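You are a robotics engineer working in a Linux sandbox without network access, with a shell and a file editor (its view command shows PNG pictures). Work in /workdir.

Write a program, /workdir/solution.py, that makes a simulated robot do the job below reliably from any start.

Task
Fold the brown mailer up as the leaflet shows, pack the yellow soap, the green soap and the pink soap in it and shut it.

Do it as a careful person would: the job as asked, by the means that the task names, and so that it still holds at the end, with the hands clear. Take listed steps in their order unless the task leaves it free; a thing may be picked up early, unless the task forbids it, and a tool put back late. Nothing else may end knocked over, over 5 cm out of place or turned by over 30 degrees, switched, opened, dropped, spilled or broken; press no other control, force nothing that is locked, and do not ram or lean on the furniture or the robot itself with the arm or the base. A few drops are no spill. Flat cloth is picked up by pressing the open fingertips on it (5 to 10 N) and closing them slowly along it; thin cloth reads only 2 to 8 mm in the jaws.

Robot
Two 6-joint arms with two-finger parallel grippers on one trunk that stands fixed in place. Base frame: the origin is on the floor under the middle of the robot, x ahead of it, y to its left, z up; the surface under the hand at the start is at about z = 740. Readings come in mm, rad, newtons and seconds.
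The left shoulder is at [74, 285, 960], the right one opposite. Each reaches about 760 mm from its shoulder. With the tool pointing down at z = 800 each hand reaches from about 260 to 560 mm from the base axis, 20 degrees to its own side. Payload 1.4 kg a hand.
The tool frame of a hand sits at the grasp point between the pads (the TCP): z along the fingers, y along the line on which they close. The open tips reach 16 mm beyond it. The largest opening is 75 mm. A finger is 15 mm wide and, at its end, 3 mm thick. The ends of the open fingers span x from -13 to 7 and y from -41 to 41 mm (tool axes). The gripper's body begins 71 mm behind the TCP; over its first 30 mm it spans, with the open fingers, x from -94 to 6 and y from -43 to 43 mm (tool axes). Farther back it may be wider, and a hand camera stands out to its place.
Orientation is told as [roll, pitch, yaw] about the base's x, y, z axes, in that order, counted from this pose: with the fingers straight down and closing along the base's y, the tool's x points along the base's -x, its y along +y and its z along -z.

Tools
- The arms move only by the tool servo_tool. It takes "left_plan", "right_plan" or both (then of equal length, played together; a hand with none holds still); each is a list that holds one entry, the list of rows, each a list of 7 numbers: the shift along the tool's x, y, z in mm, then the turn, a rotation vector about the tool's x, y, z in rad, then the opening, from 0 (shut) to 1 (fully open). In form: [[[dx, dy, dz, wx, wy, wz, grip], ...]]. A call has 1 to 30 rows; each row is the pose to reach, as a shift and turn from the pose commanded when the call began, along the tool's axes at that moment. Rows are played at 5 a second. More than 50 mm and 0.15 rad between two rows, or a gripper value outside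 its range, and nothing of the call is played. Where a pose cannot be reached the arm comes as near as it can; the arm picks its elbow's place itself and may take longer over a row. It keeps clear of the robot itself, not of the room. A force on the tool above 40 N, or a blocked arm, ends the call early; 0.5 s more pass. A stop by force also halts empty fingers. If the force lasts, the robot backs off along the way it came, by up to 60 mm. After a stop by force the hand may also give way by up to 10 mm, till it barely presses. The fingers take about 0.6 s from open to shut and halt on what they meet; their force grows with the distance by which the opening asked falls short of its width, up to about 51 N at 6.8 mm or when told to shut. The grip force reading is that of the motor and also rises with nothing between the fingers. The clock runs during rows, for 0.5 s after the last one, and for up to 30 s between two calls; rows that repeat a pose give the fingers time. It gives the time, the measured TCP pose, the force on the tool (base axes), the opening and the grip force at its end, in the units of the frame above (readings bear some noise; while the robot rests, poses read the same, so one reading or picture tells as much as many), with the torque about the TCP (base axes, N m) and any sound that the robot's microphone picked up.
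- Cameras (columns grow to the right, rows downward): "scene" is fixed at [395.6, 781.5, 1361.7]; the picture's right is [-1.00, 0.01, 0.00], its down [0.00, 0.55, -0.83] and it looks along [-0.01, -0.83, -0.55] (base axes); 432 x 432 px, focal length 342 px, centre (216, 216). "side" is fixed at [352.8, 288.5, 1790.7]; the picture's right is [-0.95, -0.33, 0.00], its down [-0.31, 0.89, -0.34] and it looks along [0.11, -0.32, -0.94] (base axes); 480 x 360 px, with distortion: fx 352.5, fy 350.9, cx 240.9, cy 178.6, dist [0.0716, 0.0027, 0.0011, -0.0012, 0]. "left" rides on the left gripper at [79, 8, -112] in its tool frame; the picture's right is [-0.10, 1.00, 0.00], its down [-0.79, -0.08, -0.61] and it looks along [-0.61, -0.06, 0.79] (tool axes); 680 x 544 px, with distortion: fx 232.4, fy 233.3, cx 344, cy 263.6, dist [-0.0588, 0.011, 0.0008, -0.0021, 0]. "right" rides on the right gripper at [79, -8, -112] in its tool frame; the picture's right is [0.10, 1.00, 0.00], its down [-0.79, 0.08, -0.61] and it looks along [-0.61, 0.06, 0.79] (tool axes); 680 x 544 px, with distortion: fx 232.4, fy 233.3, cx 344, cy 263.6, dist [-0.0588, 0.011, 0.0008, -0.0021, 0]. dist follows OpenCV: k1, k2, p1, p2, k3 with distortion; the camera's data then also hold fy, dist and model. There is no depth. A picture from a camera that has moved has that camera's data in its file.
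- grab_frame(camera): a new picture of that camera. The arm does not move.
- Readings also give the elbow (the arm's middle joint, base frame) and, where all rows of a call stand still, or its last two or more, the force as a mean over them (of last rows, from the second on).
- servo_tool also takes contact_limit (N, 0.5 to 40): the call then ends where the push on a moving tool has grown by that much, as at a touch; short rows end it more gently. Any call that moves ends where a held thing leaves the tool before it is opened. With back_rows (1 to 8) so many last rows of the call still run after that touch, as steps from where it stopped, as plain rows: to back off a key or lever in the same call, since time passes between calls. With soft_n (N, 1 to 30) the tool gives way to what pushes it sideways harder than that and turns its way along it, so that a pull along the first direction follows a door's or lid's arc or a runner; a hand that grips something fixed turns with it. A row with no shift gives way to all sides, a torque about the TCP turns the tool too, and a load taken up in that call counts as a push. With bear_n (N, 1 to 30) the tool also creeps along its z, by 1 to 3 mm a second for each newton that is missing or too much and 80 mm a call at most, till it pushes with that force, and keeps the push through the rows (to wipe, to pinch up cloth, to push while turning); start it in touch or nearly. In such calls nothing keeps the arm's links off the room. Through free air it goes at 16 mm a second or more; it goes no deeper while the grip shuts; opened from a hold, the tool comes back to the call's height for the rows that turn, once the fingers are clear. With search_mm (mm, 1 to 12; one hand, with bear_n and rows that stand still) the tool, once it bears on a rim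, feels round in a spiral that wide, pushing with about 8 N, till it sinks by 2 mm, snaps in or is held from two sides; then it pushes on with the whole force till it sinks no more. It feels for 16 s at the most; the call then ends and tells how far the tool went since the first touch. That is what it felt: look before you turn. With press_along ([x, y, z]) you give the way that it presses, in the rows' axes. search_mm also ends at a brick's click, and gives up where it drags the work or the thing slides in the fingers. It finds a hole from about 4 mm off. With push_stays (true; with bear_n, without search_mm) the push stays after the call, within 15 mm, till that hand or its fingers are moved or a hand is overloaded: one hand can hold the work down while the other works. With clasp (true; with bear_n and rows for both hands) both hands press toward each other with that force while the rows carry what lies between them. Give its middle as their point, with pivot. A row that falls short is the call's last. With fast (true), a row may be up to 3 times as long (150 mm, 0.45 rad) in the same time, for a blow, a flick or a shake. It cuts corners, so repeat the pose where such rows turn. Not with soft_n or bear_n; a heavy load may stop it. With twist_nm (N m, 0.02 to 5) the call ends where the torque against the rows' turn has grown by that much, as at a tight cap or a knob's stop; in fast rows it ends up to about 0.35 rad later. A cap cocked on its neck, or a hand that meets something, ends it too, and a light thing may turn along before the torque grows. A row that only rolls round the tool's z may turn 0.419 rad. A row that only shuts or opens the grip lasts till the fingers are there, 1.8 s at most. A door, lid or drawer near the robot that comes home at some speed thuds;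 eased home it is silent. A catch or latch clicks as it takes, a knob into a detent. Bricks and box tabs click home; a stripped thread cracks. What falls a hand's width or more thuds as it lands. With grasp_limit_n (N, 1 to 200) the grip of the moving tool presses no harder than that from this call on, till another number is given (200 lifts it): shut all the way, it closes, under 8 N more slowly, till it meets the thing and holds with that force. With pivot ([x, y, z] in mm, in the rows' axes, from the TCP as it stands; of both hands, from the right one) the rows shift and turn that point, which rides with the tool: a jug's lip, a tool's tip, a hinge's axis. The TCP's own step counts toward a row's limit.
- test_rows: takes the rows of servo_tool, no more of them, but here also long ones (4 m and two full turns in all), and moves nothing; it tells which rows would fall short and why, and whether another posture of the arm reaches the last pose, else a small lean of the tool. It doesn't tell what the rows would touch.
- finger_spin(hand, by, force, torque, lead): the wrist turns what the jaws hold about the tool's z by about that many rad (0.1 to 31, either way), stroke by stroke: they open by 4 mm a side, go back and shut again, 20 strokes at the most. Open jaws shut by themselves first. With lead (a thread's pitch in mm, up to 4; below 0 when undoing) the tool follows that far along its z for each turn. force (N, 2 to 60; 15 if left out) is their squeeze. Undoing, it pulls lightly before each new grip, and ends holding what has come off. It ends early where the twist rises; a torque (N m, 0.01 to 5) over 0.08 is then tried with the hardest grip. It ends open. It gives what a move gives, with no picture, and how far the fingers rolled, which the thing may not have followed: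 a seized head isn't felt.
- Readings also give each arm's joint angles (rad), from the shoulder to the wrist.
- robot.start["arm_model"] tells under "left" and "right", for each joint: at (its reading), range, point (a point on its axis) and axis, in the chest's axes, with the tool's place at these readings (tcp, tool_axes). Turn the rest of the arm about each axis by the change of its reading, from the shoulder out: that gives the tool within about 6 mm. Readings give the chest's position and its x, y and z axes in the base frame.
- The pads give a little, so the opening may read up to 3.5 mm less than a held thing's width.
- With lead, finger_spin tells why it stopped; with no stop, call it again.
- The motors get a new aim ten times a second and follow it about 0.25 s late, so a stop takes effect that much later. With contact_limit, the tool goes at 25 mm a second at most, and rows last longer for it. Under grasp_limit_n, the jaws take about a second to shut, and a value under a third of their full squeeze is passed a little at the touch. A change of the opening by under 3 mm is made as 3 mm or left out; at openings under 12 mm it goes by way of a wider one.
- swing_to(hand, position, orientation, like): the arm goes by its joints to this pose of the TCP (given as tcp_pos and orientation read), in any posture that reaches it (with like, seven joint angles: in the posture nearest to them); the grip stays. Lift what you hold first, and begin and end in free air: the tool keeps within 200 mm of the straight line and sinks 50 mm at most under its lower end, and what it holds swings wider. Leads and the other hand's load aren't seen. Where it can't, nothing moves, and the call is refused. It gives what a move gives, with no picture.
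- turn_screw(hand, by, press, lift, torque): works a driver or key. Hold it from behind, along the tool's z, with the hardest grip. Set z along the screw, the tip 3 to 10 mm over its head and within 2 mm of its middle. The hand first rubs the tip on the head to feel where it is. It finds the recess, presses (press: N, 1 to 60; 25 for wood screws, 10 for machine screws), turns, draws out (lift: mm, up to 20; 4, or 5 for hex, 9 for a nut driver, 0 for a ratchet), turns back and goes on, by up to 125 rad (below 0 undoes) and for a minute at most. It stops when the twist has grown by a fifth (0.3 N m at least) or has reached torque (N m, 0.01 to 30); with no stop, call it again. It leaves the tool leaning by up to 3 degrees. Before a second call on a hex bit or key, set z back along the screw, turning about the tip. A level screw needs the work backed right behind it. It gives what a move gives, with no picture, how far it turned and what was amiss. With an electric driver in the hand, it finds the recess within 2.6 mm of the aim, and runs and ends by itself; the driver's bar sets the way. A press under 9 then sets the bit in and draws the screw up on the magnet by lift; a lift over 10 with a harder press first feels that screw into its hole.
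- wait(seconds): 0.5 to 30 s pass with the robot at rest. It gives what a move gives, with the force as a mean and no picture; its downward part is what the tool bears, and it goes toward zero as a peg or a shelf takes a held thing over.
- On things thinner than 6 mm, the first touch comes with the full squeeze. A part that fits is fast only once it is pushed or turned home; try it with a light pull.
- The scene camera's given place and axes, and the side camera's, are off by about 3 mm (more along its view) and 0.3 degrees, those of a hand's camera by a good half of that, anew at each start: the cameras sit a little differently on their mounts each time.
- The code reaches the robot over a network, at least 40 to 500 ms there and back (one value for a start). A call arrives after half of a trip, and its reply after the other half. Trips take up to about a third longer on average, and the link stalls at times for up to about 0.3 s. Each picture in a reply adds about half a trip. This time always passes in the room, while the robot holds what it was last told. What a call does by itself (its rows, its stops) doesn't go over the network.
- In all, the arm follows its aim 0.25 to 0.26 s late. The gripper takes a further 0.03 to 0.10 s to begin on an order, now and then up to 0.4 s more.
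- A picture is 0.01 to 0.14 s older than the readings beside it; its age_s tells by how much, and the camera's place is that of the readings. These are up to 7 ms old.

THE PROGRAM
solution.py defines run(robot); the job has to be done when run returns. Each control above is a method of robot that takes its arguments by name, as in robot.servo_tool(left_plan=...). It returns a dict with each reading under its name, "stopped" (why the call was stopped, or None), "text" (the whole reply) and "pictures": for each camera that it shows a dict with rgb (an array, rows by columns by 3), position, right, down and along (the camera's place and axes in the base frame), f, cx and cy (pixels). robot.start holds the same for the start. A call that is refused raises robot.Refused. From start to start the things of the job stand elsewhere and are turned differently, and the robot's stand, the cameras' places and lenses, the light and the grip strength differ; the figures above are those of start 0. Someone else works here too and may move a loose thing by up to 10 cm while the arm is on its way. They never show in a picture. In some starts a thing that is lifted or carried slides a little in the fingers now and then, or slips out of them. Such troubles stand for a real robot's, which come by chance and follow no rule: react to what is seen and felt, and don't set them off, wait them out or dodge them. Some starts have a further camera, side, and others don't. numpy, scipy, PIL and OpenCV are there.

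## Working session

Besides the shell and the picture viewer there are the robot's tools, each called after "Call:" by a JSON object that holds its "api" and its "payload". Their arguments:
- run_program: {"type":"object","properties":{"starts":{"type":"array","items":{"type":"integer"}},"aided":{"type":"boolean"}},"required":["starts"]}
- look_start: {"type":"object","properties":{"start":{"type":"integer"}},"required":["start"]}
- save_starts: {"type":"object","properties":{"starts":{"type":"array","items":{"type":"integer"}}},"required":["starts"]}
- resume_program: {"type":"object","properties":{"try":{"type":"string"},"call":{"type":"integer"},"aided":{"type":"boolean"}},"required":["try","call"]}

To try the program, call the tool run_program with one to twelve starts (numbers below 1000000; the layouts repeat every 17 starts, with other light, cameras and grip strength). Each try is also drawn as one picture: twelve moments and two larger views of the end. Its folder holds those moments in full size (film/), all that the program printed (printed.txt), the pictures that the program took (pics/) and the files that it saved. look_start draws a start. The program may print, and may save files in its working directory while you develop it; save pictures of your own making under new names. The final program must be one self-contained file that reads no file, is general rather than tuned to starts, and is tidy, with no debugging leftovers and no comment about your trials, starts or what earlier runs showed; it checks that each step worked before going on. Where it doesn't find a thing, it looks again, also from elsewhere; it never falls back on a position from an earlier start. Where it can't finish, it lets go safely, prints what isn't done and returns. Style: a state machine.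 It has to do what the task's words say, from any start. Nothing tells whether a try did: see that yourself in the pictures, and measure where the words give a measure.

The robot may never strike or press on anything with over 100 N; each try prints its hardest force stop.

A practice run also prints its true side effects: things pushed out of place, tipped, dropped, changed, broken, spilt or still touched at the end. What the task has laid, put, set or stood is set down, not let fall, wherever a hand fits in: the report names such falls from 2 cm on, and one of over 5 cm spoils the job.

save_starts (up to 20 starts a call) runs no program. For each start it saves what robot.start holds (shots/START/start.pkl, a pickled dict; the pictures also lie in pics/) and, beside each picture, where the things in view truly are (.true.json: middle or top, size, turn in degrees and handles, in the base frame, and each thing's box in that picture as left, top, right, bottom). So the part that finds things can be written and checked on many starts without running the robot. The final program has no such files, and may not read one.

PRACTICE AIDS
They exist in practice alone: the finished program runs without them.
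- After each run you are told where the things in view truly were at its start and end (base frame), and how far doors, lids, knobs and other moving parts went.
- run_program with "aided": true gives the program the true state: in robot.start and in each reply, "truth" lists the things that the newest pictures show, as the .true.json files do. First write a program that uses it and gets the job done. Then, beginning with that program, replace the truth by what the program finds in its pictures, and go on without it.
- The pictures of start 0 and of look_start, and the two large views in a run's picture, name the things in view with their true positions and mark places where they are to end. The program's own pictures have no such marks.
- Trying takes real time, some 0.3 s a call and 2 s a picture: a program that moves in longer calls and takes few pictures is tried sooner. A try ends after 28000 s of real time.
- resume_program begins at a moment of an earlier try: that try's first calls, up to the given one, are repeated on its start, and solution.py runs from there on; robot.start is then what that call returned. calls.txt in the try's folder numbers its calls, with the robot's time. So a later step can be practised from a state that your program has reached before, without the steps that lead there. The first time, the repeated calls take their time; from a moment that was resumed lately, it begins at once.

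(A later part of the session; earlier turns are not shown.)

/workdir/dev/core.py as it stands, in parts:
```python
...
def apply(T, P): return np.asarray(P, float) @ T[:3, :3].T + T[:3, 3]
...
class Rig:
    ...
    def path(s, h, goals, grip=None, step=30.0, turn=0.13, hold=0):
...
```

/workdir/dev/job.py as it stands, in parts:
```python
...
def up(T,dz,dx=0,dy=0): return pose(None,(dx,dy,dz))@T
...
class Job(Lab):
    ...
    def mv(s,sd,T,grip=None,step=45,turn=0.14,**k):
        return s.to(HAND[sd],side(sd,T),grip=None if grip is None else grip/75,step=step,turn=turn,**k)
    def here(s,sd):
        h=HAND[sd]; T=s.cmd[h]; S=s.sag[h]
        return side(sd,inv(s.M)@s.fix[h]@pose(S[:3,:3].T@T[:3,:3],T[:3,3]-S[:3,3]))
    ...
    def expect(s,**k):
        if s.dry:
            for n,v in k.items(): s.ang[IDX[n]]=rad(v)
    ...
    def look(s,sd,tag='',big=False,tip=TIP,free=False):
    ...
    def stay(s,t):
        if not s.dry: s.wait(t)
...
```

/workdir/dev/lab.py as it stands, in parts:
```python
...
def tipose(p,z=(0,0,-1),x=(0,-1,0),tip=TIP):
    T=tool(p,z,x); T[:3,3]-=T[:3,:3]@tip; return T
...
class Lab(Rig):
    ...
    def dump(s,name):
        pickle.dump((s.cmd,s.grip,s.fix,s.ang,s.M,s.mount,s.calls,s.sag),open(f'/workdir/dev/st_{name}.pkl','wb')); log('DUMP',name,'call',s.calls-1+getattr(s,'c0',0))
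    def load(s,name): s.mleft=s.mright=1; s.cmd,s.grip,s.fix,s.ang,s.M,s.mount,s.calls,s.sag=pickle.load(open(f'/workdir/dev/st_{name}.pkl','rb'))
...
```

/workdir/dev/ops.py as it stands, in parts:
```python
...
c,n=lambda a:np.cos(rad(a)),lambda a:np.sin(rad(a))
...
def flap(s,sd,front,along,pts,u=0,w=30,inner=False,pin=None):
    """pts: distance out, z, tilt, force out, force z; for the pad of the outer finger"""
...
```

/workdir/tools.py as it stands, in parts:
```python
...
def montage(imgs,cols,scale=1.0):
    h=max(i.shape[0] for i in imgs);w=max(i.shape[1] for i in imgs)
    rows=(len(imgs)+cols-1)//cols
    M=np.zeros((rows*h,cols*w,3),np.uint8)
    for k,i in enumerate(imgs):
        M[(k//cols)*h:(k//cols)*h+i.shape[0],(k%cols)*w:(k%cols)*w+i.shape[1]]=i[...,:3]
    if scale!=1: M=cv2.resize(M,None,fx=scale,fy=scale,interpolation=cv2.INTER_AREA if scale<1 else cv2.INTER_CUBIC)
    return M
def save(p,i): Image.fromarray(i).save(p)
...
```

```bash
cd /workdir/dev; cat track.py dbg.py plan.py dry.py t5.py show.py last.sh; cat ../tools.py; ls ../start0 ../start0/pics
```

```text
from model import *
from scipy.ndimage import gaussian_filter1d
NH = len(NAMES)

class View:
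    """A picture, with the grippers masked out; fix is the world-frame correction of the camera's pose."""
    def __init__(s, cam, hands, own=None, fix=None):
        s.cam, s.own = cam, own
        s.img = cv2.GaussianBlur(cam.rgb.astype(np.float32), (0, 0), 0.6)
        s.fix = np.eye(4) if fix is None else fix.copy()
        s.centre = hands[own][0][:3, 3] if own else cam.p
        block = np.zeros(cam.rgb.shape[:2], np.uint8)
        for h, (T, width, fix_h) in hands.items():
            parts = hand_parts(width)
            layer = np.zeros_like(block)
            for part in (parts[:-1] if h == own else parts):
                P = apply(T if h == own else inv(s.fix) @ fix_h @ T, part)
                P = P[(P - cam.p) @ cam.R[:, 2] > 5]
                if len(P) > 2:
                    cv2.fillConvexPoly(layer, cv2.convexHull(np.clip(cam.project(P), -2000, 3000).astype(np.int32)), 1)
            block |= cv2.dilate(layer, np.ones((5, 5), np.uint8))
        s.block = block
    def eye(s): return apply(s.fix, s.cam.p)
    def project(s, P): return s.cam.project(apply(inv(s.fix), P))
    def colours(s, uv):
        uv = uv.astype(np.float32)
        return (cv2.remap(s.img, uv[..., 0], uv[..., 1], cv2.INTER_LINEAR, borderMode=cv2.BORDER_REPLICATE),
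                cv2.remap(s.block, uv[..., 0], uv[..., 1], cv2.INTER_NEAREST, borderMode=cv2.BORDER_CONSTANT, borderValue=1))

def rim(view, F):
    """The cut edges that the camera should see: sample numbers, places on the near face, picture places and normals."""
    k = np.nonzero(RIM_HINGE == 0)[0]
    eye = view.eye(); G = F[RIM_PANEL[k]]
    P = np.einsum('nij,nj->ni', G[:, :3, :3], RIM_P[k]) + G[:, :3, 3]
    out = np.einsum('nij,nj->ni', G[:, :3, :3], RIM_OUT[k]); nz = G[:, :3, 2]
    sight = eye - P; dist = np.linalg.norm(sight, axis=1); sight /= dist[:, None]
    face = (nz * sight).sum(1)
    P = P + nz * (HALF * np.sign(face))[:, None]
    hits = cast(F, eye, P); hits[RIM_PANEL[k], np.arange(len(k))] = np.inf
    uv = view.project(P)
    tg = view.project(P + np.cross(nz, out)) - uv
    scale = np.linalg.norm(tg, axis=1)
    n = np.c_[tg[:, 1], -tg[:, 0]] / np.maximum(scale, 1e-6)[:, None]
    n *= np.sign(((view.project(P + out) - uv) * n).sum(1))[:, None]
    H, W = view.block.shape
    ahead = -sight @ (view.fix[:3, :3] @ view.cam.R[:, 2])
    ok = (hits.min(0) > 1 - 1.0 / dist) & (np.abs(face) > 0.12) & (ahead > 0.4) & (scale > 0.12)
    ok &= (uv[:, 0] > 3) & (uv[:, 0] < W - 4) & (uv[:, 1] > 3) & (uv[:, 1] < H - 4)
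    beyond = cast(F, eye, P + 5 * out); beyond[RIM_PANEL[k], np.arange(len(k))] = np.inf
    on_card = np.isfinite(beyond.min(0)) | (RIM_PANEL[k] == 0)
    cut_seen = (out * sight).sum(1) * view.cam.f[0] / dist * 2 * HALF > 0.8
    return k[ok], P[ok], uv[ok], n[ok], on_card[ok], cut_seen[ok], scale[ok]

def find_edges(view, F, reach):
    k, P, uv, n, on_card, cut_seen, scale = rim(view, F)
    if len(k) == 0: return None
    s = np.arange(-reach - 4, reach + 4.01, 0.5)
    line = uv[:, None] + n[:, None] * s[None, :, None]
    tg = np.c_[-n[:, 1], n[:, 0]][:, None] * np.clip(scale, 0.6, 2)[:, None, None]
    C, blocked = view.colours(line)
    C = (C + view.colours(line + tg)[0] + view.colours(line - tg)[0]) / 3
    inside, outside = C[:, 3:-13], C[:, 13:-3]
    warm = lambda c: (c[..., 0] - c[..., 2]) / (c[..., 0] + c[..., 2] + 20)
    level = np.maximum(inside[..., 0], outside[..., 0]) + 25
    drop = -2 * gaussian_filter1d(C[..., 0] - 0.35 * C[..., 2], 1.2, axis=1, order=1)[:, 8:-8] / level
    is_card = np.clip((warm(inside) - 0.03) / 0.08, 0, 1)
    to_mat = np.clip((0.02 - np.minimum(warm(outside), warm(C[:, 16:]))) / 0.08, 0, 1)
    score = np.where(on_card[:, None], np.where(cut_seen[:, None], drop, np.abs(drop) * 0.7), np.maximum(drop, 0) * (0.4 + 1.6 * to_mat)) * is_card
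    free = cv2.dilate(blocked, np.ones((1, 9), np.uint8))[:, 8:-8] == 0
    s = s[8:-8]
    peak = np.zeros_like(free); peak[:, 1:-1] = (score[:, 1:-1] >= score[:, :-2]) & (score[:, 1:-1] > score[:, 2:])
    score = np.where(free & peak & (score > 0.02), np.sqrt(np.clip(score / 0.15, 0, 1)), 0)
    best = np.argsort(-score, axis=1)[:, :4]
    return dict(k=k, P=P, uv=uv, n=n, off=s[best], w=np.take_along_axis(score, best, 1), seen=free[:, len(s) // 2])

def shift(x, centre): return pose(rotv(x[3:]), centre + x[:3] - rotv(x[3:]) @ centre)

def fit(views, T, ang, box_sd, ang_sd, cam_sd, reaches=(16, 10, 6, 4, 3)):
    """Fits the box's pose, its hinges and the cameras to the edges; each sd is that of the prior (0: fixed)."""
    sd = np.r_[box_sd, ang_sd, np.concatenate(cam_sd)].astype(float)
    free = sd > 0
    x = np.zeros(len(sd)); T0, ang0, fix0 = T.copy(), np.array(ang, float), [v.fix.copy() for v in views]
    for reach in reaches:
        F = frames(T, ang)
        axes = np.einsum('kij,kj->ki', F[:, :3, :3], AXIS); piv = np.einsum('kij,kj->ki', F[:, :3, :3], PIVOT) + F[:, :3, 3]
        Js, offs, ws, found = [], [], [], []
        for i, v in enumerate(views):
            e = find_edges(v, F, reach); found.append(e)
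            if e is None: continue
            P, n = e['P'], e['n']
            g = np.stack([((v.project(P + 0.1 * a) - e['uv']) * n).sum(1) * 10 for a in np.eye(3)], 1)
            J = np.zeros((len(P), len(sd)))
            J[:, :3], J[:, 3:6] = g, np.cross(P - T[:3, 3], g)
            J[:, 6:6 + NH] = np.einsum('nki,ki->nk', np.cross(P[:, None] - piv, g[:, None]), axes) * MOVES[RIM_PANEL[e['k']]]
            c = 6 + NH + 6 * i
            J[:, c:c + 3], J[:, c + 3:c + 6] = -g, -np.cross(P - apply(v.fix, v.centre), g)
            Js.append(J); offs.append(e['off']); ws.append(e['w'])
        if not Js: break
        J, off, w = np.vstack(Js)[:, free], np.vstack(offs), np.vstack(ws)
        d = np.zeros(free.sum()); prior = 1 / sd[free] ** 2
        for width in np.geomspace(reach * 0.7, max(0.8, reach * 0.2), 6):
            r = off - (J @ d)[:, None]
            like = w * np.exp(-0.5 * (r / width) ** 2)
            share = like / (like.sum(1, keepdims=True) + 0.15) * w
            tot = share.sum(1); aim = (share * off).sum(1) / (tot + 1e-9)
            wt = tot / (4 * max(1.0, width / 2) ** 2)
            Hs = (J * wt[:, None]).T @ J + np.diag(prior)
            d = np.linalg.solve(Hs, J.T @ (wt * aim) - prior * x[free])
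        x[free] += d
        T = shift(x[:6], T0[:3, 3]) @ T0; ang = ang0 + x[6:6 + NH]
        for i, v in enumerate(views):
            v.fix = shift(x[6 + NH + 6 * i:][:6], apply(fix0[i], v.centre)) @ fix0[i]
    post = np.zeros(len(sd))
    if Js: post[free] = np.sqrt(np.diag(np.linalg.inv(Hs)))
    F = frames(T, ang); hit, seen = np.zeros((len(views), NH)), np.zeros((len(views), NH))
    for i, v in enumerate(views):
        e = find_edges(v, F, 3)
        if e is None: continue
        good = (e['w'] * (np.abs(e['off']) <= 1.5)).max(1)
        np.add.at(hit[i], RIM_PANEL[e['k']], good * e['seen']); np.add.at(seen[i], RIM_PANEL[e['k']], e['seen'])
    return dict(T=T, ang=ang, sd=post, hit=hit, seen=seen, x=x)

def nominal_mount(h):
    s = 1 if h == 'left' else -1
    U, _, V = np.linalg.svd(np.array([[-0.0977 * s, -0.787, -0.6092], [0.9952, -0.0771 * s, -0.0598 * s], [0, -0.6122, 0.7907]]))
    return pose(U @ V, (79, 8 * s, -112))

def find_mount(h, cam, width):
    """Where the hand camera sits on its gripper, from the outline of the open fingers; and the share of it seen."""
    zo, zi = np.arange(12, -45, -4.0), np.arange(10, -22, -4.0)
    yo = np.interp(-zo, [-12, 8, 12, 44], [2.88, 6.45, 7.25, 20.66])
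    xi = vec(-9.2, -12.9, -16.3, -19.1, -21.7, -24.1, -26.5, -29.4)
    P, D, G = [], [], []
    for s in (-1, 1):
        y = s * width / 2 - 0.2
        for z, t, dt in zip(zo, yo, np.gradient(yo, zo)): P.append((6.8, y + s * t, z)); D.append((0, s, 0)); G.append((0, s * dt, 1))
        for z, x in zip(zi, xi): P.append((x, y, z)); D.append((-1, 0, 0)); G.append((0.8, 0, 1))
        for _ in range(2): P.append((6.3, y + s * 1.1, 15.4)); D.append((0, 0, 1)); G.append((0, 1, 0))
    P, D, G = np.array(P), np.array(D), np.array(G)
    N = nominal_mount(h); cam = cam.placed(N); img = cam.rgb.astype(np.float32).sum(2); x = np.zeros(3)
    for reach in (7, 4, 2):
        cam.p = N[:3, 3] + x
        uv = cam.project(P); t = cam.project(P + 0.5 * G) - uv
        n = np.c_[t[:, 1], -t[:, 0]] / np.linalg.norm(t, axis=1)[:, None]
        n *= np.sign(((cam.project(P + 0.1 * D) - uv) * n).sum(1))[:, None]
        s = np.arange(-reach - 2, reach + 2.01, 0.1)
        L = (uv[:, None] + n[:, None] * s[None, :, None]).astype(np.float32)
        rise = gaussian_filter1d(cv2.remap(img, L[..., 0], L[..., 1], cv2.INTER_LINEAR), 7, axis=1, order=1)[:, 20:-20] * 10
        off, w = s[20:-20][rise.argmax(1)], np.clip(rise.max(1) / 40, 0, 1) ** 2
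        J = -np.stack([((cam.project(P + 0.1 * a) - uv) * n).sum(1) * 10 for a in np.eye(3)], 1)
        d = np.zeros(3)
        for soft in (3, 2, 1, 0.5, 0.5):
            ww = w / (1 + ((off - J @ d) / soft) ** 2)
            d = np.linalg.solve((J * ww[:, None]).T @ J + 0.02 * np.eye(3), J.T @ (ww * off) - 0.02 * x)
        x += d
    return pose(N[:3, :3], N[:3, 3] + x), ww.mean()
from track import *
from PIL import Image
import pickle
TN={'front wall':'front','back wall':'back','lid':'lid','tuck flap':'tuck'}
for s,k in (('left','L'),('right','R')):
    for a,b in (('front ear','fear'),('back ear','bear'),('lid wing','wing'),('outer wall','outer'),('wall top','top'),('inner wall','inner')): TN[s+' '+a]=b+k
def log(*a):
    with open('log.txt','a') as f: print(*a,file=f)
np.set_printoptions(precision=1,suppress=True,linewidth=200)
def true_state(truth,ang=None):
    ang=np.zeros(NH) if ang is None else ang.copy()
    for n,t in truth.items():
        if n in TN: ang[IDX[TN[n]]]=rad(t['now'])
    m=truth.get('brown mailer')
    T=None if m is None else pose(rotv(EZ*rad(m['yaw'])),m['centre'][:2]+[741.5 if m["centre"][2]<743 else m["centre"][2]])
    return T,ang
def tstr(truth):
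    m=truth.get('brown mailer')
    return (f"box({m['centre'][0]:.0f},{m['centre'][1]:.0f},{m['centre'][2]:.0f},{m['yaw']:.0f}) tilt={m['tilt']} " if m else '')+' '.join(f"{TN[n]}={t['now']:.0f}" for n,t in sorted(truth.items(),key=lambda a:IDX.get(TN.get(a[0]),0)) if n in TN)
def astr(ang): return ' '.join(f'{n}={deg(a):.0f}' for n,a in zip(NAMES[1:],ang[1:]))
def overlay(v,T,ang,z=2):
    im=cv2.resize((255*(v.cam.rgb/255.)**.8).astype(np.uint8),None,fx=z,fy=z,interpolation=cv2.INTER_CUBIC)
    e=find_edges(v,frames(T,ang),3)
    if e is not None:
        good=(e['w']*(np.abs(e['off'])<=1.5)).max(1)
        for p,g,s in zip(e['uv'],good,e['seen']):
            if s: cv2.circle(im,tuple(np.round((p+.5)*z-.5).astype(int).tolist()),1,(0,255,0) if g>0.3 else (255,0,0),-1)
    return im
def imsave(p,i): Image.fromarray(i).save(p)
from lab import *
import functools
def _grid():
    g=np.stack(np.meshgrid(np.arange(-240,240,3.),np.arange(-120,276,3.)),-1).reshape(-1,2); g=np.c_[g,np.zeros(len(g))]
    k=panel_at(g); ok=k!=255
    return np.vstack([g[ok],RIM_P]),np.r_[k[ok],RIM_PANEL]
GP,GK=_grid()
@functools.lru_cache(200)
def planes(w): return [np.unique(ConvexHull(p).equations.round(4),axis=0) for p in hand_parts(w)[:-1]+[np.array([(a,b,c) for a in (-20,75) for b in (-7,7) for c in (-126,-112)],float)]]
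def angs(**k):
    a=np.zeros(NH)
    for n,v in k.items():
        for m in ([n] if n in IDX else [n+'L',n+'R']): a[IDX[m]]=rad(v)
    return a
def card_points(ang):
    F=frames(np.eye(4),ang); G=F[GK]
    return np.einsum('nij,nj->ni',G[:,:3,:3],GP)+G[:,:3,3]
def gaps(h,T,w,ang,M,tipfree=0):
    """clearance per panel of hand+arm at box-frame pose T; table; plate; joint margin"""
    P=card_points(ang); Q=apply(inv(T),P); w=round(w)
    d=np.min([(Q@e[:,:3].T+e[:,3]).max(1) for e in planes(w)[(1 if tipfree else 0):4]+planes(w)[(5 if tipfree else 4):]],0)
    B=arm_balls(h,M@T,w); q,m=arm_ik(h,M@T)
    low=min(apply(T,p)[:,2].min() for i,p in enumerate(hand_parts(w)[:-1]) if i not in (0,4))+1.5
    if B is not None:
        b=B[[1,15,16,17,18,19,20,21]].copy(); b[:,:3]=apply(inv(M),b[:,:3])
        d=np.minimum(d,(np.linalg.norm(P[:,None]-b[:,:3],axis=2)-b[:,3]).min(1))
        low=min(low,(b[:,2]-b[:,3]).min()+1.5)
    per=np.full(NH,999.); np.minimum.at(per,GK,d-1.5)
    return dict(per=per,low=low,body=body_gap(B),margin=deg(m),B=B,q=q)
def tell(tag,h,T,w,ang,Ms,other=None,lim=12):
    rs=[gaps(h,T,w,ang,M) for M in Ms]
    per=np.min([r['per'] for r in rs],0)
    o='' if other is None else ' other '+str([round(balls_gap(r['B'],arm_balls('left' if h=='right' else 'right',M@other[0],other[1]))) for r,M in zip(rs,Ms)])
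    print(tag,'marg',[round(r['margin']) for r in rs],'plate',round(min(r['body'] for r in rs)),'low',round(min(r['low'] for r in rs)),o,' '.join(f'{n}:{v:.0f}' for n,v in zip(NAMES,per) if v<lim))
def BM(x,y,yaw=-90): return pose(rotv(EZ*rad(yaw)),(x,y,741.5))
def draw(ang,hands,eye=(250,-450,420),at=(0,0,60),f=800,size=(520,420),M=None):
    eye=vec(*eye); al=unit(vec(*at)-eye); r=unit(np.cross(al,EZ)); c=Cam(dict(position=eye,right=r,down=np.cross(al,r),along=al,f=f,cx=size[0]/2,cy=size[1]/2))
    img=np.full((size[1],size[0],3),(90,130,170),np.uint8); zb=np.full(img.shape[:2],1e9)
    uu,vv=np.meshgrid(np.arange(size[0]),np.arange(size[1])); D=np.stack([(uu-c.c[0])/f,(vv-c.c[1])/f,np.ones(uu.shape)],-1)@c.R.T
    def poly(P,col):
        n=np.cross(P[1]-P[0],P[2]-P[0]); 
        if np.linalg.norm(n)<1e-6: return
        n=unit(n); m=np.zeros(zb.shape,np.uint8); cv2.fillPoly(m,[c.project(P).round().astype(np.int32)],1); k=m>0
        z=((P[0]-eye)@n)/(D[k]@n+1e-9); ok=z<zb[k]; idx=tuple(a[ok] for a in np.nonzero(k))
        zb[idx]=z[ok]; img[idx]=np.array(col)*(0.55+0.45*abs(n@unit((.3,-.5,.8))))
    for G,p in zip(frames(np.eye(4),ang),POLY): poly(apply(G,p),(235,185,130))
    for T,w in hands:
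        for p in hand_parts(w):
            for s in ConvexHull(p).simplices: poly(apply(T,p[s]),(110,110,115))
    return img
def show(ims,cols=3):
    import sys; sys.path.insert(0,'/workdir'); import tools; tools.save('/workdir/tmp/m.png',tools.montage(ims,min(cols,len(ims))))
from plan import *
import dbg,lab,job,collections
class Fake:
    dry=True
    class Refused(Exception): pass
    def __init__(s,M):
        s.T={'left':tool([273,30,985]),'right':tool([338,-204,953])}; s.w={h:75 for h in SIDES}; s.M=M; s.t=0; s.tag=''; s.rep=collections.OrderedDict(); s.start=s.reply(); s.frames=[]; s.n=0
    def reply(s):
        r=dict(text='',stopped=None,time_s=s.t)
        for h in SIDES: r.update({h+'_tcp_pos':s.T[h][:3,3],h+'_orientation':to_rpy(s.T[h][:3,:3]),h+'_gripper_width':s.w[h],h+'_wrist_force':np.zeros(3),h+'_grip_force':0})
        return r
    def wait(s,seconds): s.t+=seconds; return s.reply()
    def servo_tool(s,left_plan=None,right_plan=None,**k):
        P={h:p[0] for h,p in (('left',left_plan),('right',right_plan)) if p}; T0=dict(s.T); n=len(next(iter(P.values()))); s.n+=1
        worst={}
        for i in range(n):
            for h,p in P.items(): s.T[h]=T0[h]@pose(rotv(p[i][3:6]),p[i][:3]); s.w[h]=p[i][6]*75
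            if i%2 and i<n-1: continue
            M=s.job.M
            for h in P:
                r=gaps(h,inv(M)@s.T[h],s.w[h],s.job.ang,M,tipfree=1); o='left' if h=='right' else 'right'
                vals=dict(marg=r['margin'],plate=r['body'],low=r['low'],other=balls_gap(r['B'],arm_balls(o,s.T[o],s.w[o])),**dict(zip(NAMES,r['per'])))
                for k_,v in vals.items(): worst[k_]=min(worst.get(k_,999),v)
        s.rep[(s.n,s.tag,''.join(h[0] for h in P))]=worst; s.t+=n*.2+.7
        s.frames.append((s.n,s.job.ang.copy(),[(inv(s.job.M)@s.T[h],s.w[h]) for h in SIDES]))
        return s.reply()
def dry(fn,Ms,lim=4,only=None):
    lab.log=job.log=lambda *a:None
    reps=[]
    for M in Ms:
        f=Fake(M); g=job.Job(f); g.M=M; fn(g); reps.append(f.rep)
    for key in reps[0]:
        if only and key[1] not in only: continue
        out=[]
        for k in reps[0][key]:
            v=[r[key][k] for r in reps if key in r]
            if min(v)<(8 if k in('marg','plate','low','other') else lim): out.append(f"{k}:{[round(x) for x in v] if k in ('marg','plate','other') else round(min(v))}")
        if out: print(*key,' '.join(out))
    print('time',f.t,'calls',f.n)
    return f
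from dry import *
import exp,sys
def fn(g):
    g.pic=g.dump=lambda *a:None
    if len(sys.argv)>1:
        g.load(sys.argv[1]); g.fix={h:np.eye(4) for h in SIDES}; g.sag={h:np.eye(4) for h in SIDES}; g.robot.T=dict(g.cmd); g.robot.w={h:g.grip[h]*75 for h in SIDES}
    exp.body(g)
dry(fn,[BM(371,-9,-105)])
import sys; sys.path.insert(0,'/workdir')
from tools import *
a=sys.argv[1:]
d=sorted(glob.glob('/workdir/runs/*'))[-1]
if a and a[0].startswith('r'): d=glob.glob(f'/workdir/runs/{a.pop(0)[1:]}*')[0]
fs=sorted(glob.glob(d+'/v*.png'))
if a: fs=[fs[int(i)] for i in a]
ims=[load(f) for f in fs]
ims=[i[:400,40:640] if i.shape[0]==544 else (i[16:416] if i.shape[0]==432 else i) for i in ims]
for f,i in zip(fs,ims): cv2.putText(i,f[-7:-4],(4,16),0,.6,(255,255,0),2)
save('/workdir/tmp/m.png',montage(ims,min(3,len(ims))))
#!/bin/bash
d=$(ls -d /workdir/runs/* | tail -1); echo $d; cat $d/log.txt; tail -n 12 $d/printed.txt
import json,glob,pickle,numpy as np,cv2
from PIL import Image
def montage(imgs,cols,scale=1.0):
    h=max(i.shape[0] for i in imgs);w=max(i.shape[1] for i in imgs)
    rows=(len(imgs)+cols-1)//cols
    M=np.zeros((rows*h,cols*w,3),np.uint8)
    for k,i in enumerate(imgs):
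        M[(k//cols)*h:(k//cols)*h+i.shape[0],(k%cols)*w:(k%cols)*w+i.shape[1]]=i[...,:3]
    if scale!=1: M=cv2.resize(M,None,fx=scale,fy=scale,interpolation=cv2.INTER_AREA if scale<1 else cv2.INTER_CUBIC)
    return M
def save(p,i): Image.fromarray(i).save(p)
def load(p): return np.array(Image.open(p).convert('RGB'))
def start(s): return pickle.load(open(f'/workdir/shots/{s}/start.pkl','rb'))
def truth(s):
    T={}
    for f in glob.glob(f'/workdir/shots/{s}/pics/*.true.json'):
        for t in json.load(open(f))['things']: T[t['name']]=t
    return T
../start0:
pics

../start0/pics:
000_left.json
000_left.png
000_right.json
000_right.png
000_scene.json
000_scene.png
000_side.json
000_side.png
```

View /workdir/start0/pics/000_side.png

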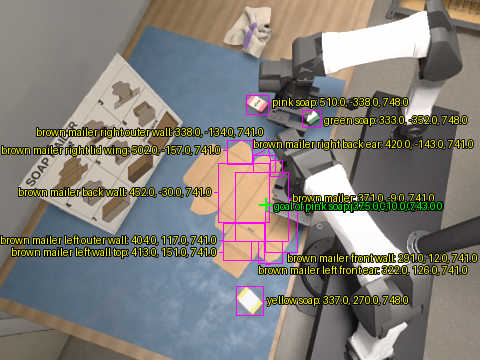

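View /workdir/start0/pics/000_right.png

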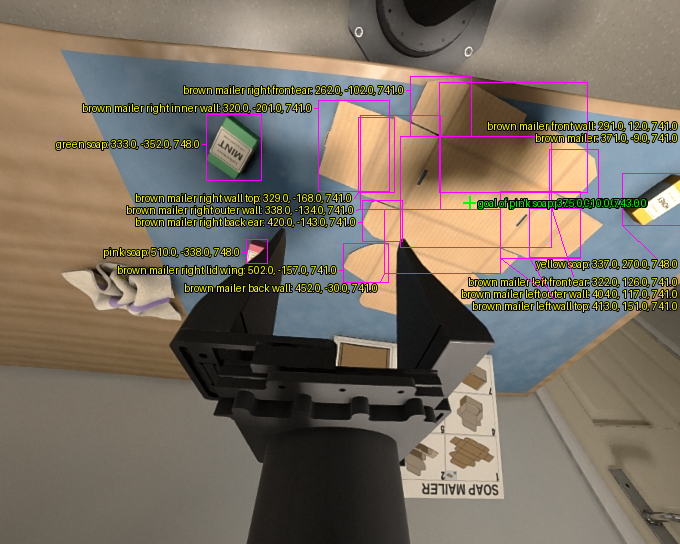

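```bash
cd /workdir/dev; cat > exp.py <<'E'
from ops import *
def body(s):
    sd=1; X,u=28,0; L=64; x0=51.5; t=21; pre=23
    go=lambda pts,**k: s.mv(sd,flap(s,sd,True,X,pts,u),**k)
    go([(124,35,t),(122,16,t)],grip=30); s.look(sd,'pry',True,tip=s.tip,free=True)
    go([(120,3,t),(120,-4,t)],step=7,hold=1)
    go([(108,-3,t),(115.5-pre,-1,t),(115.5-pre,1,t)],step=6)
    go([(115.5-pre,z,t) for z in (3,6,9,13,17)]); s.look(sd,'17',tip=s.tip)
    go([(x0+np.sqrt(L*L-(z-8)**2)-pre+(z-17)*.2,z,t) for z in np.arange(21,56,4)],step=11); s.look(sd,'up',tip=s.tip)
    go([(110,56,t),(124,52,t),(124,14,20)])
    s.expect(front=15); s.look(sd,'pried',tip=s.tip,free=True)
    if not s.dry and s.ang[IDX['front']]<.1: return
    X,u=48,20
    A=lambda a: (x0+L*c(a)-9*n(20),L*n(a)-9*c(20),20,-4*n(a)-1,1)
    E=lambda a,l,f: (x0+l*c(a)+1.5*n(a),l*n(a)-1.5*c(a),np.interp(a,[90,150],[20,10]),-f*n(a),f*c(a))
    go([(121,14,20),(120,2,20)]+[A(a) for a in np.arange(10,71,8)],step=10); s.expect(front=70); s.look(sd,'66',tip=s.tip)
    go([E(78,53,4),E(88,52,4.5),E(100,52,5),E(115,52,5.5)],step=12); s.look(sd,'115',tip=s.tip)
    go([E(130,52,6),E(143,52,7),E(152,52,7)],step=12); s.expect(front=152); s.look(sd,'over',tip=s.tip)
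    s.stay(5); go([E(135,52,3),E(115,52,2),E(95,52,0),(66,55,20),(70,90,10)],step=20); s.expect(front=91); s.look(sd,'off',tip=s.tip,free=True)
    s.pic('scene'); s.dump('d')
def run(robot):
    s=Job(robot); s.load('t'); body(s)
E
python3 t5.py t
```

```text
time 20.6 calls 10
```

Call:
{"api": "resume_program", "payload": {"try": "runs/043_start0", "call": 89, "aided": true}}

```text
start 0: the program ran to its end; ended at 126 s after 10 calls; force stops 0; side effects: order box is still touched; picture: runs/048_start0/film.png
truly, at the start (base frame, mm): brown mailer middle [371.0, -9.0, 741.0], turned -105.0 degrees; yellow soap middle [337.0, 270.0, 748.0], turned -115.0 degrees; brown mailer inside top [375.0, -10.0, 743.0], turned -105.0 degrees; green soap middle [333.0, -352.0, 748.0], turned -125.0 degrees; pink soap middle [510.0, -338.0, 748.0], turned -106.0 degrees; brown mailer right inner wall middle [320.0, -201.0, 741.0], turned to -0.0 degrees (shut 90.0, open 0.0); brown mailer right wall top middle [329.0, -168.0, 741.0], turned to -0.0 degrees (shut 90.0, open 0.0); brown mailer right outer wall middle [338.0, -134.0, 741.0], turned to -0.0 degrees (shut 90.0, open 0.0); brown mailer right back ear middle [420.0, -143.0, 741.0], turned to 0.0 degrees (shut 90.0, open 0.0); brown mailer front wall middle [291.0, 12.0, 741.0], turned to 0.0 degrees (shut 90.0, open 0.0); brown mailer right front ear middle [262.0, -102.0, 741.0], turned to -0.0 degrees (shut 90.0, open 0.0); brown mailer left front ear middle [322.0, 126.0, 741.0], turned to -0.0 degrees (shut 90.0, open 0.0); brown mailer right lid wing middle [502.0, -157.0, 741.0], turned to 0.0 degrees (shut 90.0, open 0.0); brown mailer left outer wall middle [404.0, 117.0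, 741.0], turned to -0.0 degrees (shut 90.0, open 0.0); brown mailer back wall middle [452.0, -30.0, 741.0], turned to -0.0 degrees (shut 90.0, open 0.0); brown mailer left wall top middle [413.0, 151.0, 741.0], turned to -0.0 degrees (shut 90.0, open 0.0)
truly, at the end (base frame, mm): brown mailer middle [383.0, 4.0, 741.0], turned -93.0 degrees; yellow soap middle [337.0, 270.0, 748.0], turned -114.0 degrees; brown mailer inside top [387.0, 4.0, 743.0], turned -93.0 degrees; green soap middle [333.0, -352.0, 748.0], turned -125.0 degrees; pink soap middle [510.0, -338.0, 748.0], turned -106.0 degrees; brown mailer front wall middle [300.0, 8.0, 741.0], turned to 0.0 degrees (shut 90.0, open 0.0); brown mailer back wall middle [456.0, 0.0, 764.0], turned to 45.2 degrees (shut 90.0, open 0.0); brown mailer left back ear middle [444.0, 96.0, 779.0], turned to 89.0 degrees (shut 90.0, open 0.0); brown mailer left outer wall middle [389.0, 134.0, 742.0], turned to 0.1 degrees (shut 90.0, open 0.0); brown mailer right front ear middle [296.0, -110.0, 742.0], turned to 0.8 degrees (shut 90.0, open 0.0); brown mailer left wall top middle [390.0, 169.0, 742.0], turned to 0.0 degrees (shut 90.0, open 0.0); brown mailer left front ear middle [307.0, 125.0, 742.0], turned to 0.5 degrees (shut 90.0, open 0.0); brown mailer lid middle [514.0, -2.0, 821.0], turned to -1.1 degrees (shut 90.0, open 0.0); brown mailer right back ear middle [435.0, -94.0, 779.0], turned to 89.5 degrees (shut 90.0, open 0.0); brown mailer left lid wing middle [519.0, 108.0, 821.0], turned to 0.0 degrees (shut 90.0, open 0.0); brown mailer right outer wall middle [377.0, -126.0, 742.0], turned to 0.1 degrees (shut 90.0, open 0.0)
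truly, parts that move: brown mailer right inner wall turns from 90 (shut) to 0 (open) degrees: -0 at the start, -0 to -0 on the way, -0 at the end; brown mailer right wall top turns from 90 (shut) to 0 (open) degrees: -0 at the start, -0 to -0 on the way, -0 at the end; brown mailer right outer wall turns from 90 (shut) to 0 (open) degrees: -0 at the start, -0 to 0.5 on the way, 0.1 at the end; brown mailer right back ear turns from 90 (shut) to 0 (open) degrees: 0 at the start, 0 to 89.5 on the way, 89.5 at the end; brown mailer front wall turns from 90 (shut) to 0 (open) degrees: 0 at the start, 0 to 8 on the way, 0 at the end; brown mailer right front ear turns from 90 (shut) to 0 (open) degrees: -0 at the start, -0 to 0.8 on the way, 0.8 at the end; brown mailer left front ear turns from 90 (shut) to 0 (open) degrees: -0 at the start, -0 to 0.5 on the way, 0.5 at the end; brown mailer right lid wing turns from 90 (shut) to 0 (open) degrees: 0 at the start, 0 to 0 on the way, 0 at the end
```

```bash
cd /workdir; dev/last.sh; python3 dev/show.py
```

```text
/workdir/runs/048_start0
v00 pry r [  25.1 -122.4   14.4] F [0.5 0.2 2.1] w30 hit0.90 d 1.5 sag [ 2.3  0.8 -1.1] box(378,5,741,-95) front=1 back=47 lid=-1 bearL=89 fearR=1 bearR=90
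v01 17 r [  28.6 -114.     6.1] F [ 0.1 -5.7 -4.7] w31 hit0.89 d 3.0 box(380,5,741,-94) front=8 back=46 lid=-1 bearL=89 fearR=1 bearR=90
v02 up r [ 23.1 -82.3  49.8] F [-0.2  0.2 -3.2] w30 hit0.80 d 1.8 box(383,4,741,-93) back=45 lid=-1 bearL=89 fearR=1 bearR=90
v03 pried r [  29.6 -121.    16.3] F [-0.1  0.5  1.4] w30 hit0.89 d 2.1 sag [ 1.2  3.5 -2.4] box(383,4,741,-93) back=45 lid=-1 bearL=89 fearR=1 bearR=90
```

```bash
cd /workdir/dev; cat >> ops.py <<'E'
def pinch(s,sd,front,along,d,w,t,f,z=1.5):
    """Inner fingertip at distance d out, opening w, tilt t (+: tips lean inward), pressing f."""
    return flap(s,sd,front,along,[(d,z,t,0,-f)],w=w,inner=True)[0]
def pinchpry(s,sd,front,along,x0,L,to,name,f=14,sq=9,hold=0):
    d=x0+L+5-74; w=L+x0-d
    P=lambda *a,**k: pinch(s,sd,front,along,*a,**k)
    s.mv(sd,[P(d,74,3,0,70),P(d,74,3,0,14)],grip=74); s.look(sd,'near',True,tip=s.tip,free=True)
    s.mv(sd,[P(d,74,3,0,2),P(d,74,3,f,0)],step=7); s.look(sd,'down',tip=s.tip)
    s.mv(sd,P(d+3,w,3,f,0),grip=0,hold=2,grasp_limit_n=sq); s.look(sd,'pinched',tip=s.tip)
    s.mv(sd,[P(d+3,w,3-a,f,0) for a in np.linspace(0,to,8)[1:]],turn=.1); s.expect(**{name:to}); s.look(sd,'turned',tip=s.tip)
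    if hold: s.stay(hold)
    s.mv(sd,P(d+3,w,3-to,f/2,0),grip=75,grasp_limit_n=200); s.expect(**{name:to*.45}); s.mv(sd,[P(d+3,w,3-to,0,20),P(d,74,0,0,60)]); s.look(sd,'off',tip=s.tip,free=True)
E
cat > exp.py <<'E'
from ops import *
def body(s):
    s.mv(-1,up(s.here(-1),30,90))
    s.mv(1,[up(s.here(1),30),tipose([80,-60,110],x=(1,-1,0))])
    pinchpry(s,1,True,35,51.5,64,42,'front')
    s.pic('scene'); s.dump('d')
def run(robot):
    s=Job(robot); s.load('c'); body(s)
E
python3 t5.py c
```

```text
6  r marg:[4]
7  r marg:[2]
8  r marg:[-3]
time 13.4 calls 8
```

Call:
{"api": "resume_program", "payload": {"try": "runs/037_start0", "call": 79, "aided": true}}

```text
start 0: the program ran to its end; ended at 119 s after 14 calls; force stops 0; side effects: none; picture: runs/049_start0/film.png
truly, at the start (base frame, mm): brown mailer middle [371.0, -9.0, 741.0], turned -105.0 degrees; yellow soap middle [337.0, 270.0, 748.0], turned -115.0 degrees; brown mailer inside top [375.0, -10.0, 743.0], turned -105.0 degrees; green soap middle [333.0, -352.0, 748.0], turned -125.0 degrees; pink soap middle [510.0, -338.0, 748.0], turned -106.0 degrees; brown mailer right inner wall middle [320.0, -201.0, 741.0], turned to -0.0 degrees (shut 90.0, open 0.0); brown mailer right wall top middle [329.0, -168.0, 741.0], turned to -0.0 degrees (shut 90.0, open 0.0); brown mailer right outer wall middle [338.0, -134.0, 741.0], turned to -0.0 degrees (shut 90.0, open 0.0); brown mailer right back ear middle [420.0, -143.0, 741.0], turned to 0.0 degrees (shut 90.0, open 0.0); brown mailer front wall middle [291.0, 12.0, 741.0], turned to 0.0 degrees (shut 90.0, open 0.0); brown mailer right front ear middle [262.0, -102.0, 741.0], turned to -0.0 degrees (shut 90.0,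 open 0.0); brown mailer left front ear middle [322.0, 126.0, 741.0], turned to -0.0 degrees (shut 90.0, open 0.0); brown mailer right lid wing middle [502.0, -157.0, 741.0], turned to 0.0 degrees (shut 90.0, open 0.0); brown mailer left outer wall middle [404.0, 117.0, 741.0], turned to -0.0 degrees (shut 90.0, open 0.0); brown mailer back wall middle [452.0, -30.0, 741.0], turned to -0.0 degrees (shut 90.0, open 0.0); brown mailer left wall top middle [413.0, 151.0, 741.0], turned to -0.0 degrees (shut 90.0, open 0.0)
truly, at the end (base frame, mm): brown mailer middle [375.0, 6.0, 741.0], turned -95.0 degrees; yellow soap middle [337.0, 270.0, 748.0], turned -114.0 degrees; brown mailer inside top [379.0, 6.0, 743.0], turned -95.0 degrees; green soap middle [333.0, -352.0, 748.0], turned -125.0 degrees; pink soap middle [510.0, -338.0, 748.0], turned -106.0 degrees; brown mailer front wall middle [293.0, 14.0, 742.0], turned to 0.0 degrees (shut 90.0, open 0.0); brown mailer right front ear middle [283.0, -103.0, 742.0], turned to 0.8 degrees (shut 90.0, open 0.0); brown mailer left inner wall middle [394.0, 204.0, 742.0], turned to -0.0 degrees (shut 90.0, open 0.0); brown mailer left wall top middle [390.0, 170.0, 742.0], turned to 0.0 degrees (shut 90.0, open 0.0); brown mailer left back ear middle [440.0, 96.0, 779.0], turned to 89.0 degrees (shut 90.0, open 0.0); brown mailer left outer wall middle [387.0, 136.0, 742.0], turned to 0.0 degrees (shut 90.0, open 0.0); brown mailer left lid wing middle [516.0, 104.0, 821.0], turned to 0.0 degrees (shut 90.0, open 0.0); brown mailer right outer wall middle [363.0, -123.0, 742.0], turned to 0.2 degrees (shut 90.0, open 0.0); brown mailer right back ear middle [423.0, -94.0, 779.0], turned to 89.5 degrees (shut 90.0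, open 0.0); brown mailer left front ear middle [305.0, 131.0, 742.0], turned to 0.5 degrees (shut 90.0, open 0.0); brown mailer back wall middle [449.0, -1.0, 764.0], turned to 45.4 degrees (shut 90.0, open 0.0)
truly, parts that move: brown mailer right inner wall turns from 90 (shut) to 0 (open) degrees: -0 at the start, -0 to -0 on the way, 0 at the end; brown mailer right wall top turns from 90 (shut) to 0 (open) degrees: -0 at the start, -0 to -0 on the way, 0 at the end; brown mailer right outer wall turns from 90 (shut) to 0 (open) degrees: -0 at the start, -0 to 0.5 on the way, 0.2 at the end; brown mailer right back ear turns from 90 (shut) to 0 (open) degrees: 0 at the start, 0 to 89.5 on the way, 89.5 at the end; brown mailer front wall turns from 90 (shut) to 0 (open) degrees: 0 at the start, 0 to 1.2 on the way, 0 at the end; brown mailer right front ear turns from 90 (shut) to 0 (open) degrees: -0 at the start, -0 to 0.8 on the way, 0.8 at the end; brown mailer left front ear turns from 90 (shut) to 0 (open) degrees: -0 at the start, -0 to 0.5 on the way, 0.5 at the end; brown mailer right lid wing turns from 90 (shut) to 0 (open) degrees: 0 at the start, 0 to 0 on the way, 0 at the end
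```

```bash
cd /workdir; dev/last.sh; python3 dev/show.py
```

```text
/workdir/runs/049_start0
v00 near r [ 40.6 -50.6  21.4] F [-0.1 -1.1  2. ] w74 hit0.79 d 2.7 sag [ 2.9  2.9 -2.5] box(378,5,741,-95) front=1 bearL=89 fearR=1 bearR=90
v01 down r [ 35.3 -47.1   1.5] F [ 0.9  1.1 15.2] w73 hit0.77 d 3.4 box(378,5,741,-95) front=1 bearL=89 fearR=1 bearR=90
v02 pinched r [ 35.1 -48.9   1.2] F [-0.6  1.5 20.2] w63 hit0.79 d 0.9 box(374,5,742,-95) front=1 bearL=89 fearR=1 bearR=90
v03 turned r [ 33.1 -42.   -7.4] F [ 3.7 -4.8  7.2] w37 hit0.86 d 2.6 box(375,6,741,-95) back=46 bearL=89 fearR=1 bearR=90
v04 off r [ 35.1 -54.6  55. ] F [-3.2  2.2 -1. ] w74 hit0.90 d 2.5 sag [6.5 2.2 1.3] box(375,6,741,-95) back=45 bearL=89 fearR=1 bearR=90
DUMP d call 93
```

View /workdir/tmp/m.png

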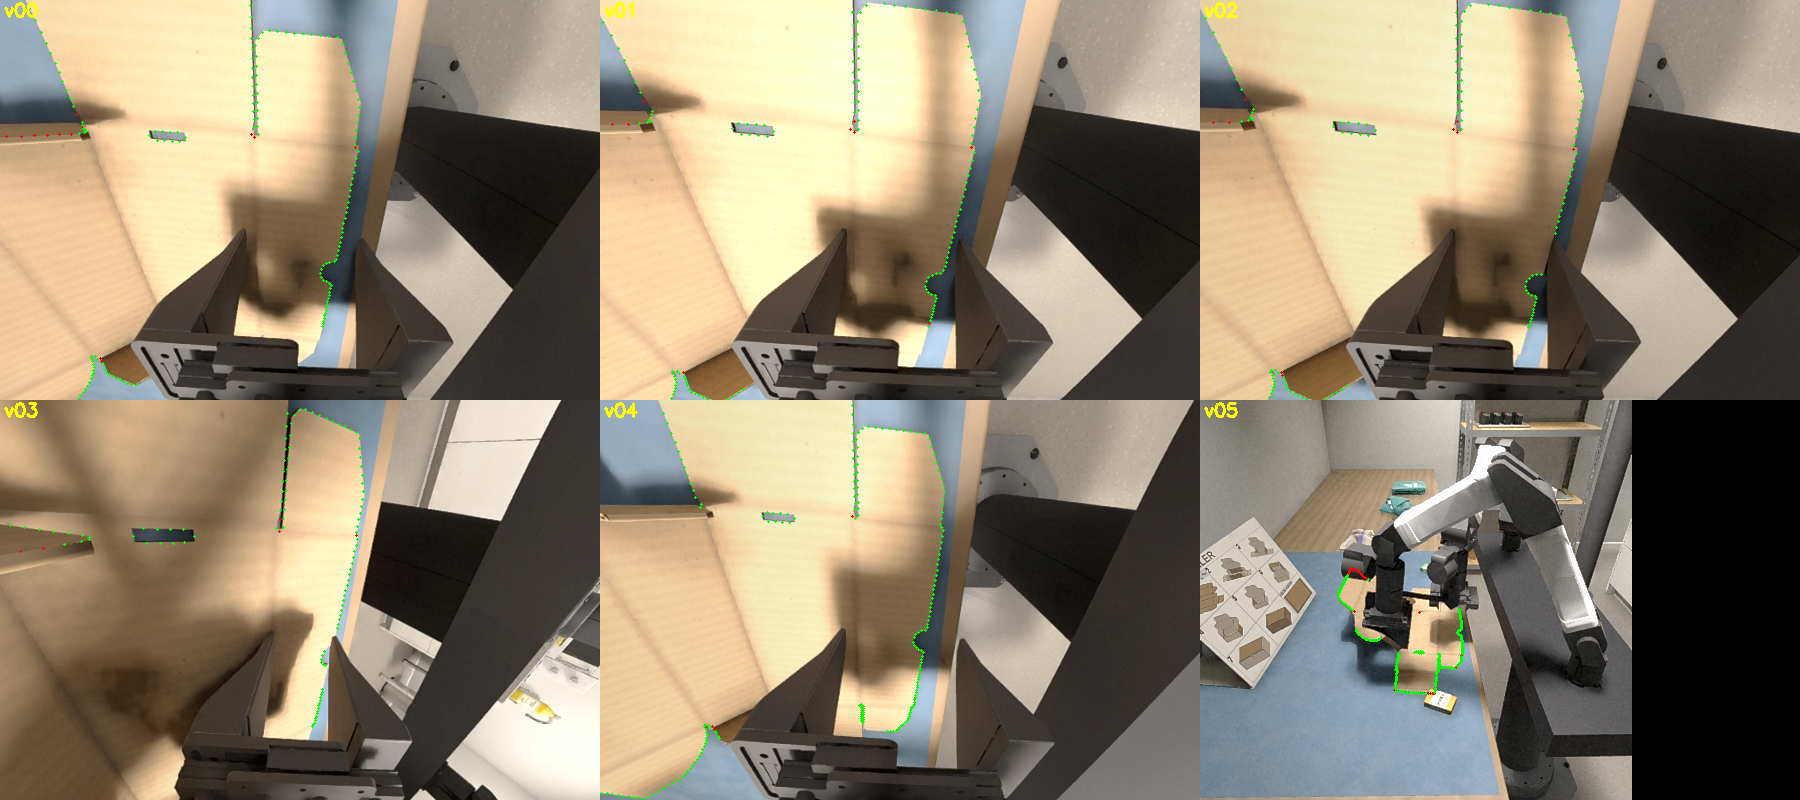

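```bash
cd /workdir/dev; cat > t10.py <<'E'
from lab import *
import glob,sys
for f in sorted(glob.glob(sys.argv[1]+'/d*.pkl')):
    d=pickle.load(open(f,'rb')); h=d['h']; T,w,fx=d['hands'][h]
    R=inv(d['M'])@fx@T
    print(f[-7:],d['tag'],'w',w,'tips',apply(R,(1.5,-w/2,16.5)),apply(R,(1.5,w/2,16.5)),'z',deg(R[:3,2]),'read z',deg((inv(d['M'])@T)[:3,2]))
E
python3 t10.py ../runs/049_start0; python3 - <<'E'
import sys; sys.path.insert(0,'/workdir')
from tools import *
import glob
fs=sorted(glob.glob('/workdir/runs/049_start0/pics/*right.png'))
print(fs)
ims=[cv2.resize(load(f)[190:300,250:450],None,fx=4,fy=4,interpolation=cv2.INTER_CUBIC) for f in fs[1:3]]
save('/workdir/tmp/m.png',montage(ims,2))
E
```

```text
d00.pkl near w 73.9 tips [ 40.6 -50.7  22.4] [  39.7 -124.6   19.3] z [  0.8   2.4 -57.2] read z [ -0.2   1.3 -57.3]
d01.pkl down w 73.4 tips [ 35.3 -47.4   2.5] [  35.6 -120.8   -0.5] z [  0.1   2.4 -57.2] read z [ -1.5   1.3 -57.3]
d02.pkl pinched w 62.9 tips [ 35.1 -52.    2.1] [  36.  -114.8   -0.7] z [  0.1   2.5 -57.2] read z [ -1.5   1.3 -57.3]
d03.pkl turned w 37.2 tips [ 33.6 -54.    3.1] [ 34.8 -83.6  25.7] z [  1.9 -34.8 -45.5] read z [  0.1 -35.1 -45.3]
d04.pkl off w 74.4 tips [ 35.1 -54.4  56. ] [  34.6 -128.8   56.7] z [ -0.7  -0.5 -57.3] read z [ -1.9  -1.9 -57.2]
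['/workdir/runs/049_start0/pics/106_right.png', '/workdir/runs/049_start0/pics/108_right.png', '/workdir/runs/049_start0/pics/110_right.png', '/workdir/runs/049_start0/pics/113_right.png', '/workdir/runs/049_start0/pics/116_right.png']
```

View /workdir/tmp/m.png

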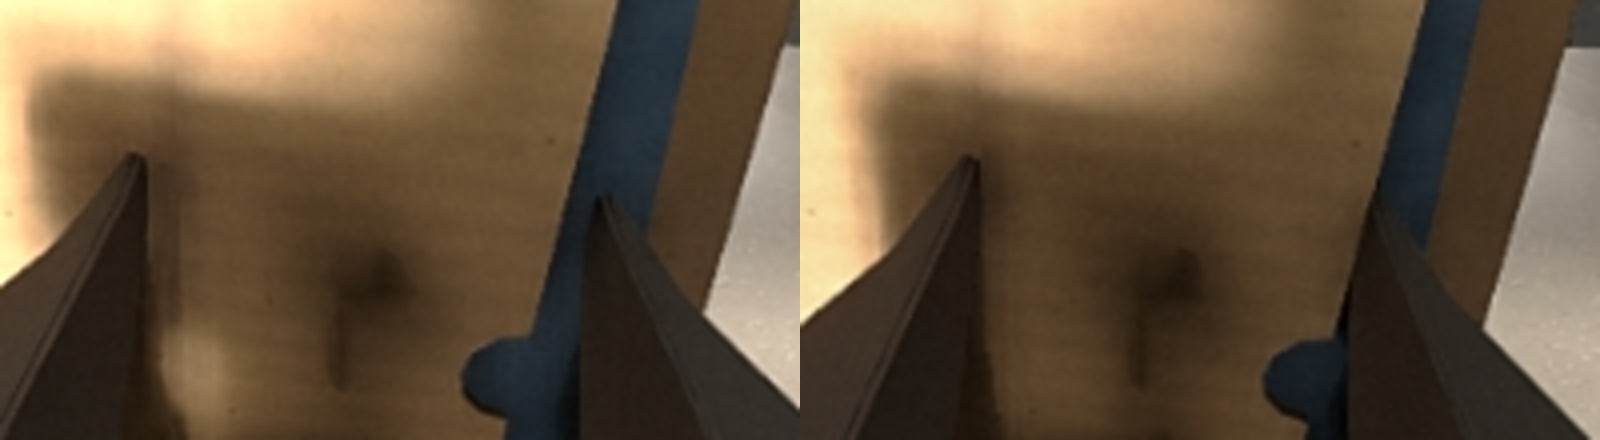

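```bash
cd /workdir/dev; cat > exp.py <<'E'
from ops import *
def body(s):
    sd=1; x0=51.5; L=64
    d=x0+L+3-74; w=L+x0-d
    P=lambda *a,**k: pinch(s,sd,True,35,*a,**k)
    for f,sq,sq2,turn,t0 in ((14,6,2,.1,3),(14,6,4,.1,3),(8,4,4,.1,4),(25,9,9,.1,4),(25,6,3,.03,4),(25,15,15,.14,5)):
        s.mv(sd,[P(d,74,t0,0,40),P(d,74,t0,0,14)],grip=74,grasp_limit_n=200); s.look(sd,'near',True,tip=s.tip,free=True)
        s.mv(sd,[P(d,74,t0,0,2),P(d,74,t0,f,0)],step=7)
        s.mv(sd,P(d+1,w,t0,f,0),grip=0,hold=4,grasp_limit_n=sq); s.look(sd,f'pinched {f,sq,sq2,turn}',tip=s.tip)
        s.mv(sd,[P(d+1,w,t0-a,f,0) for a in (0,0,7,14)],turn=turn,grasp_limit_n=sq2); s.look(sd,'turned',tip=s.tip)
        s.mv(sd,P(d+1,w,t0-14,f/2,0),grip=75,grasp_limit_n=200)
def run(robot):
    s=Job(robot); s.load('d'); body(s)
E
python3 t5.py d
```

```text
time 44.19999999999999 calls 30
```

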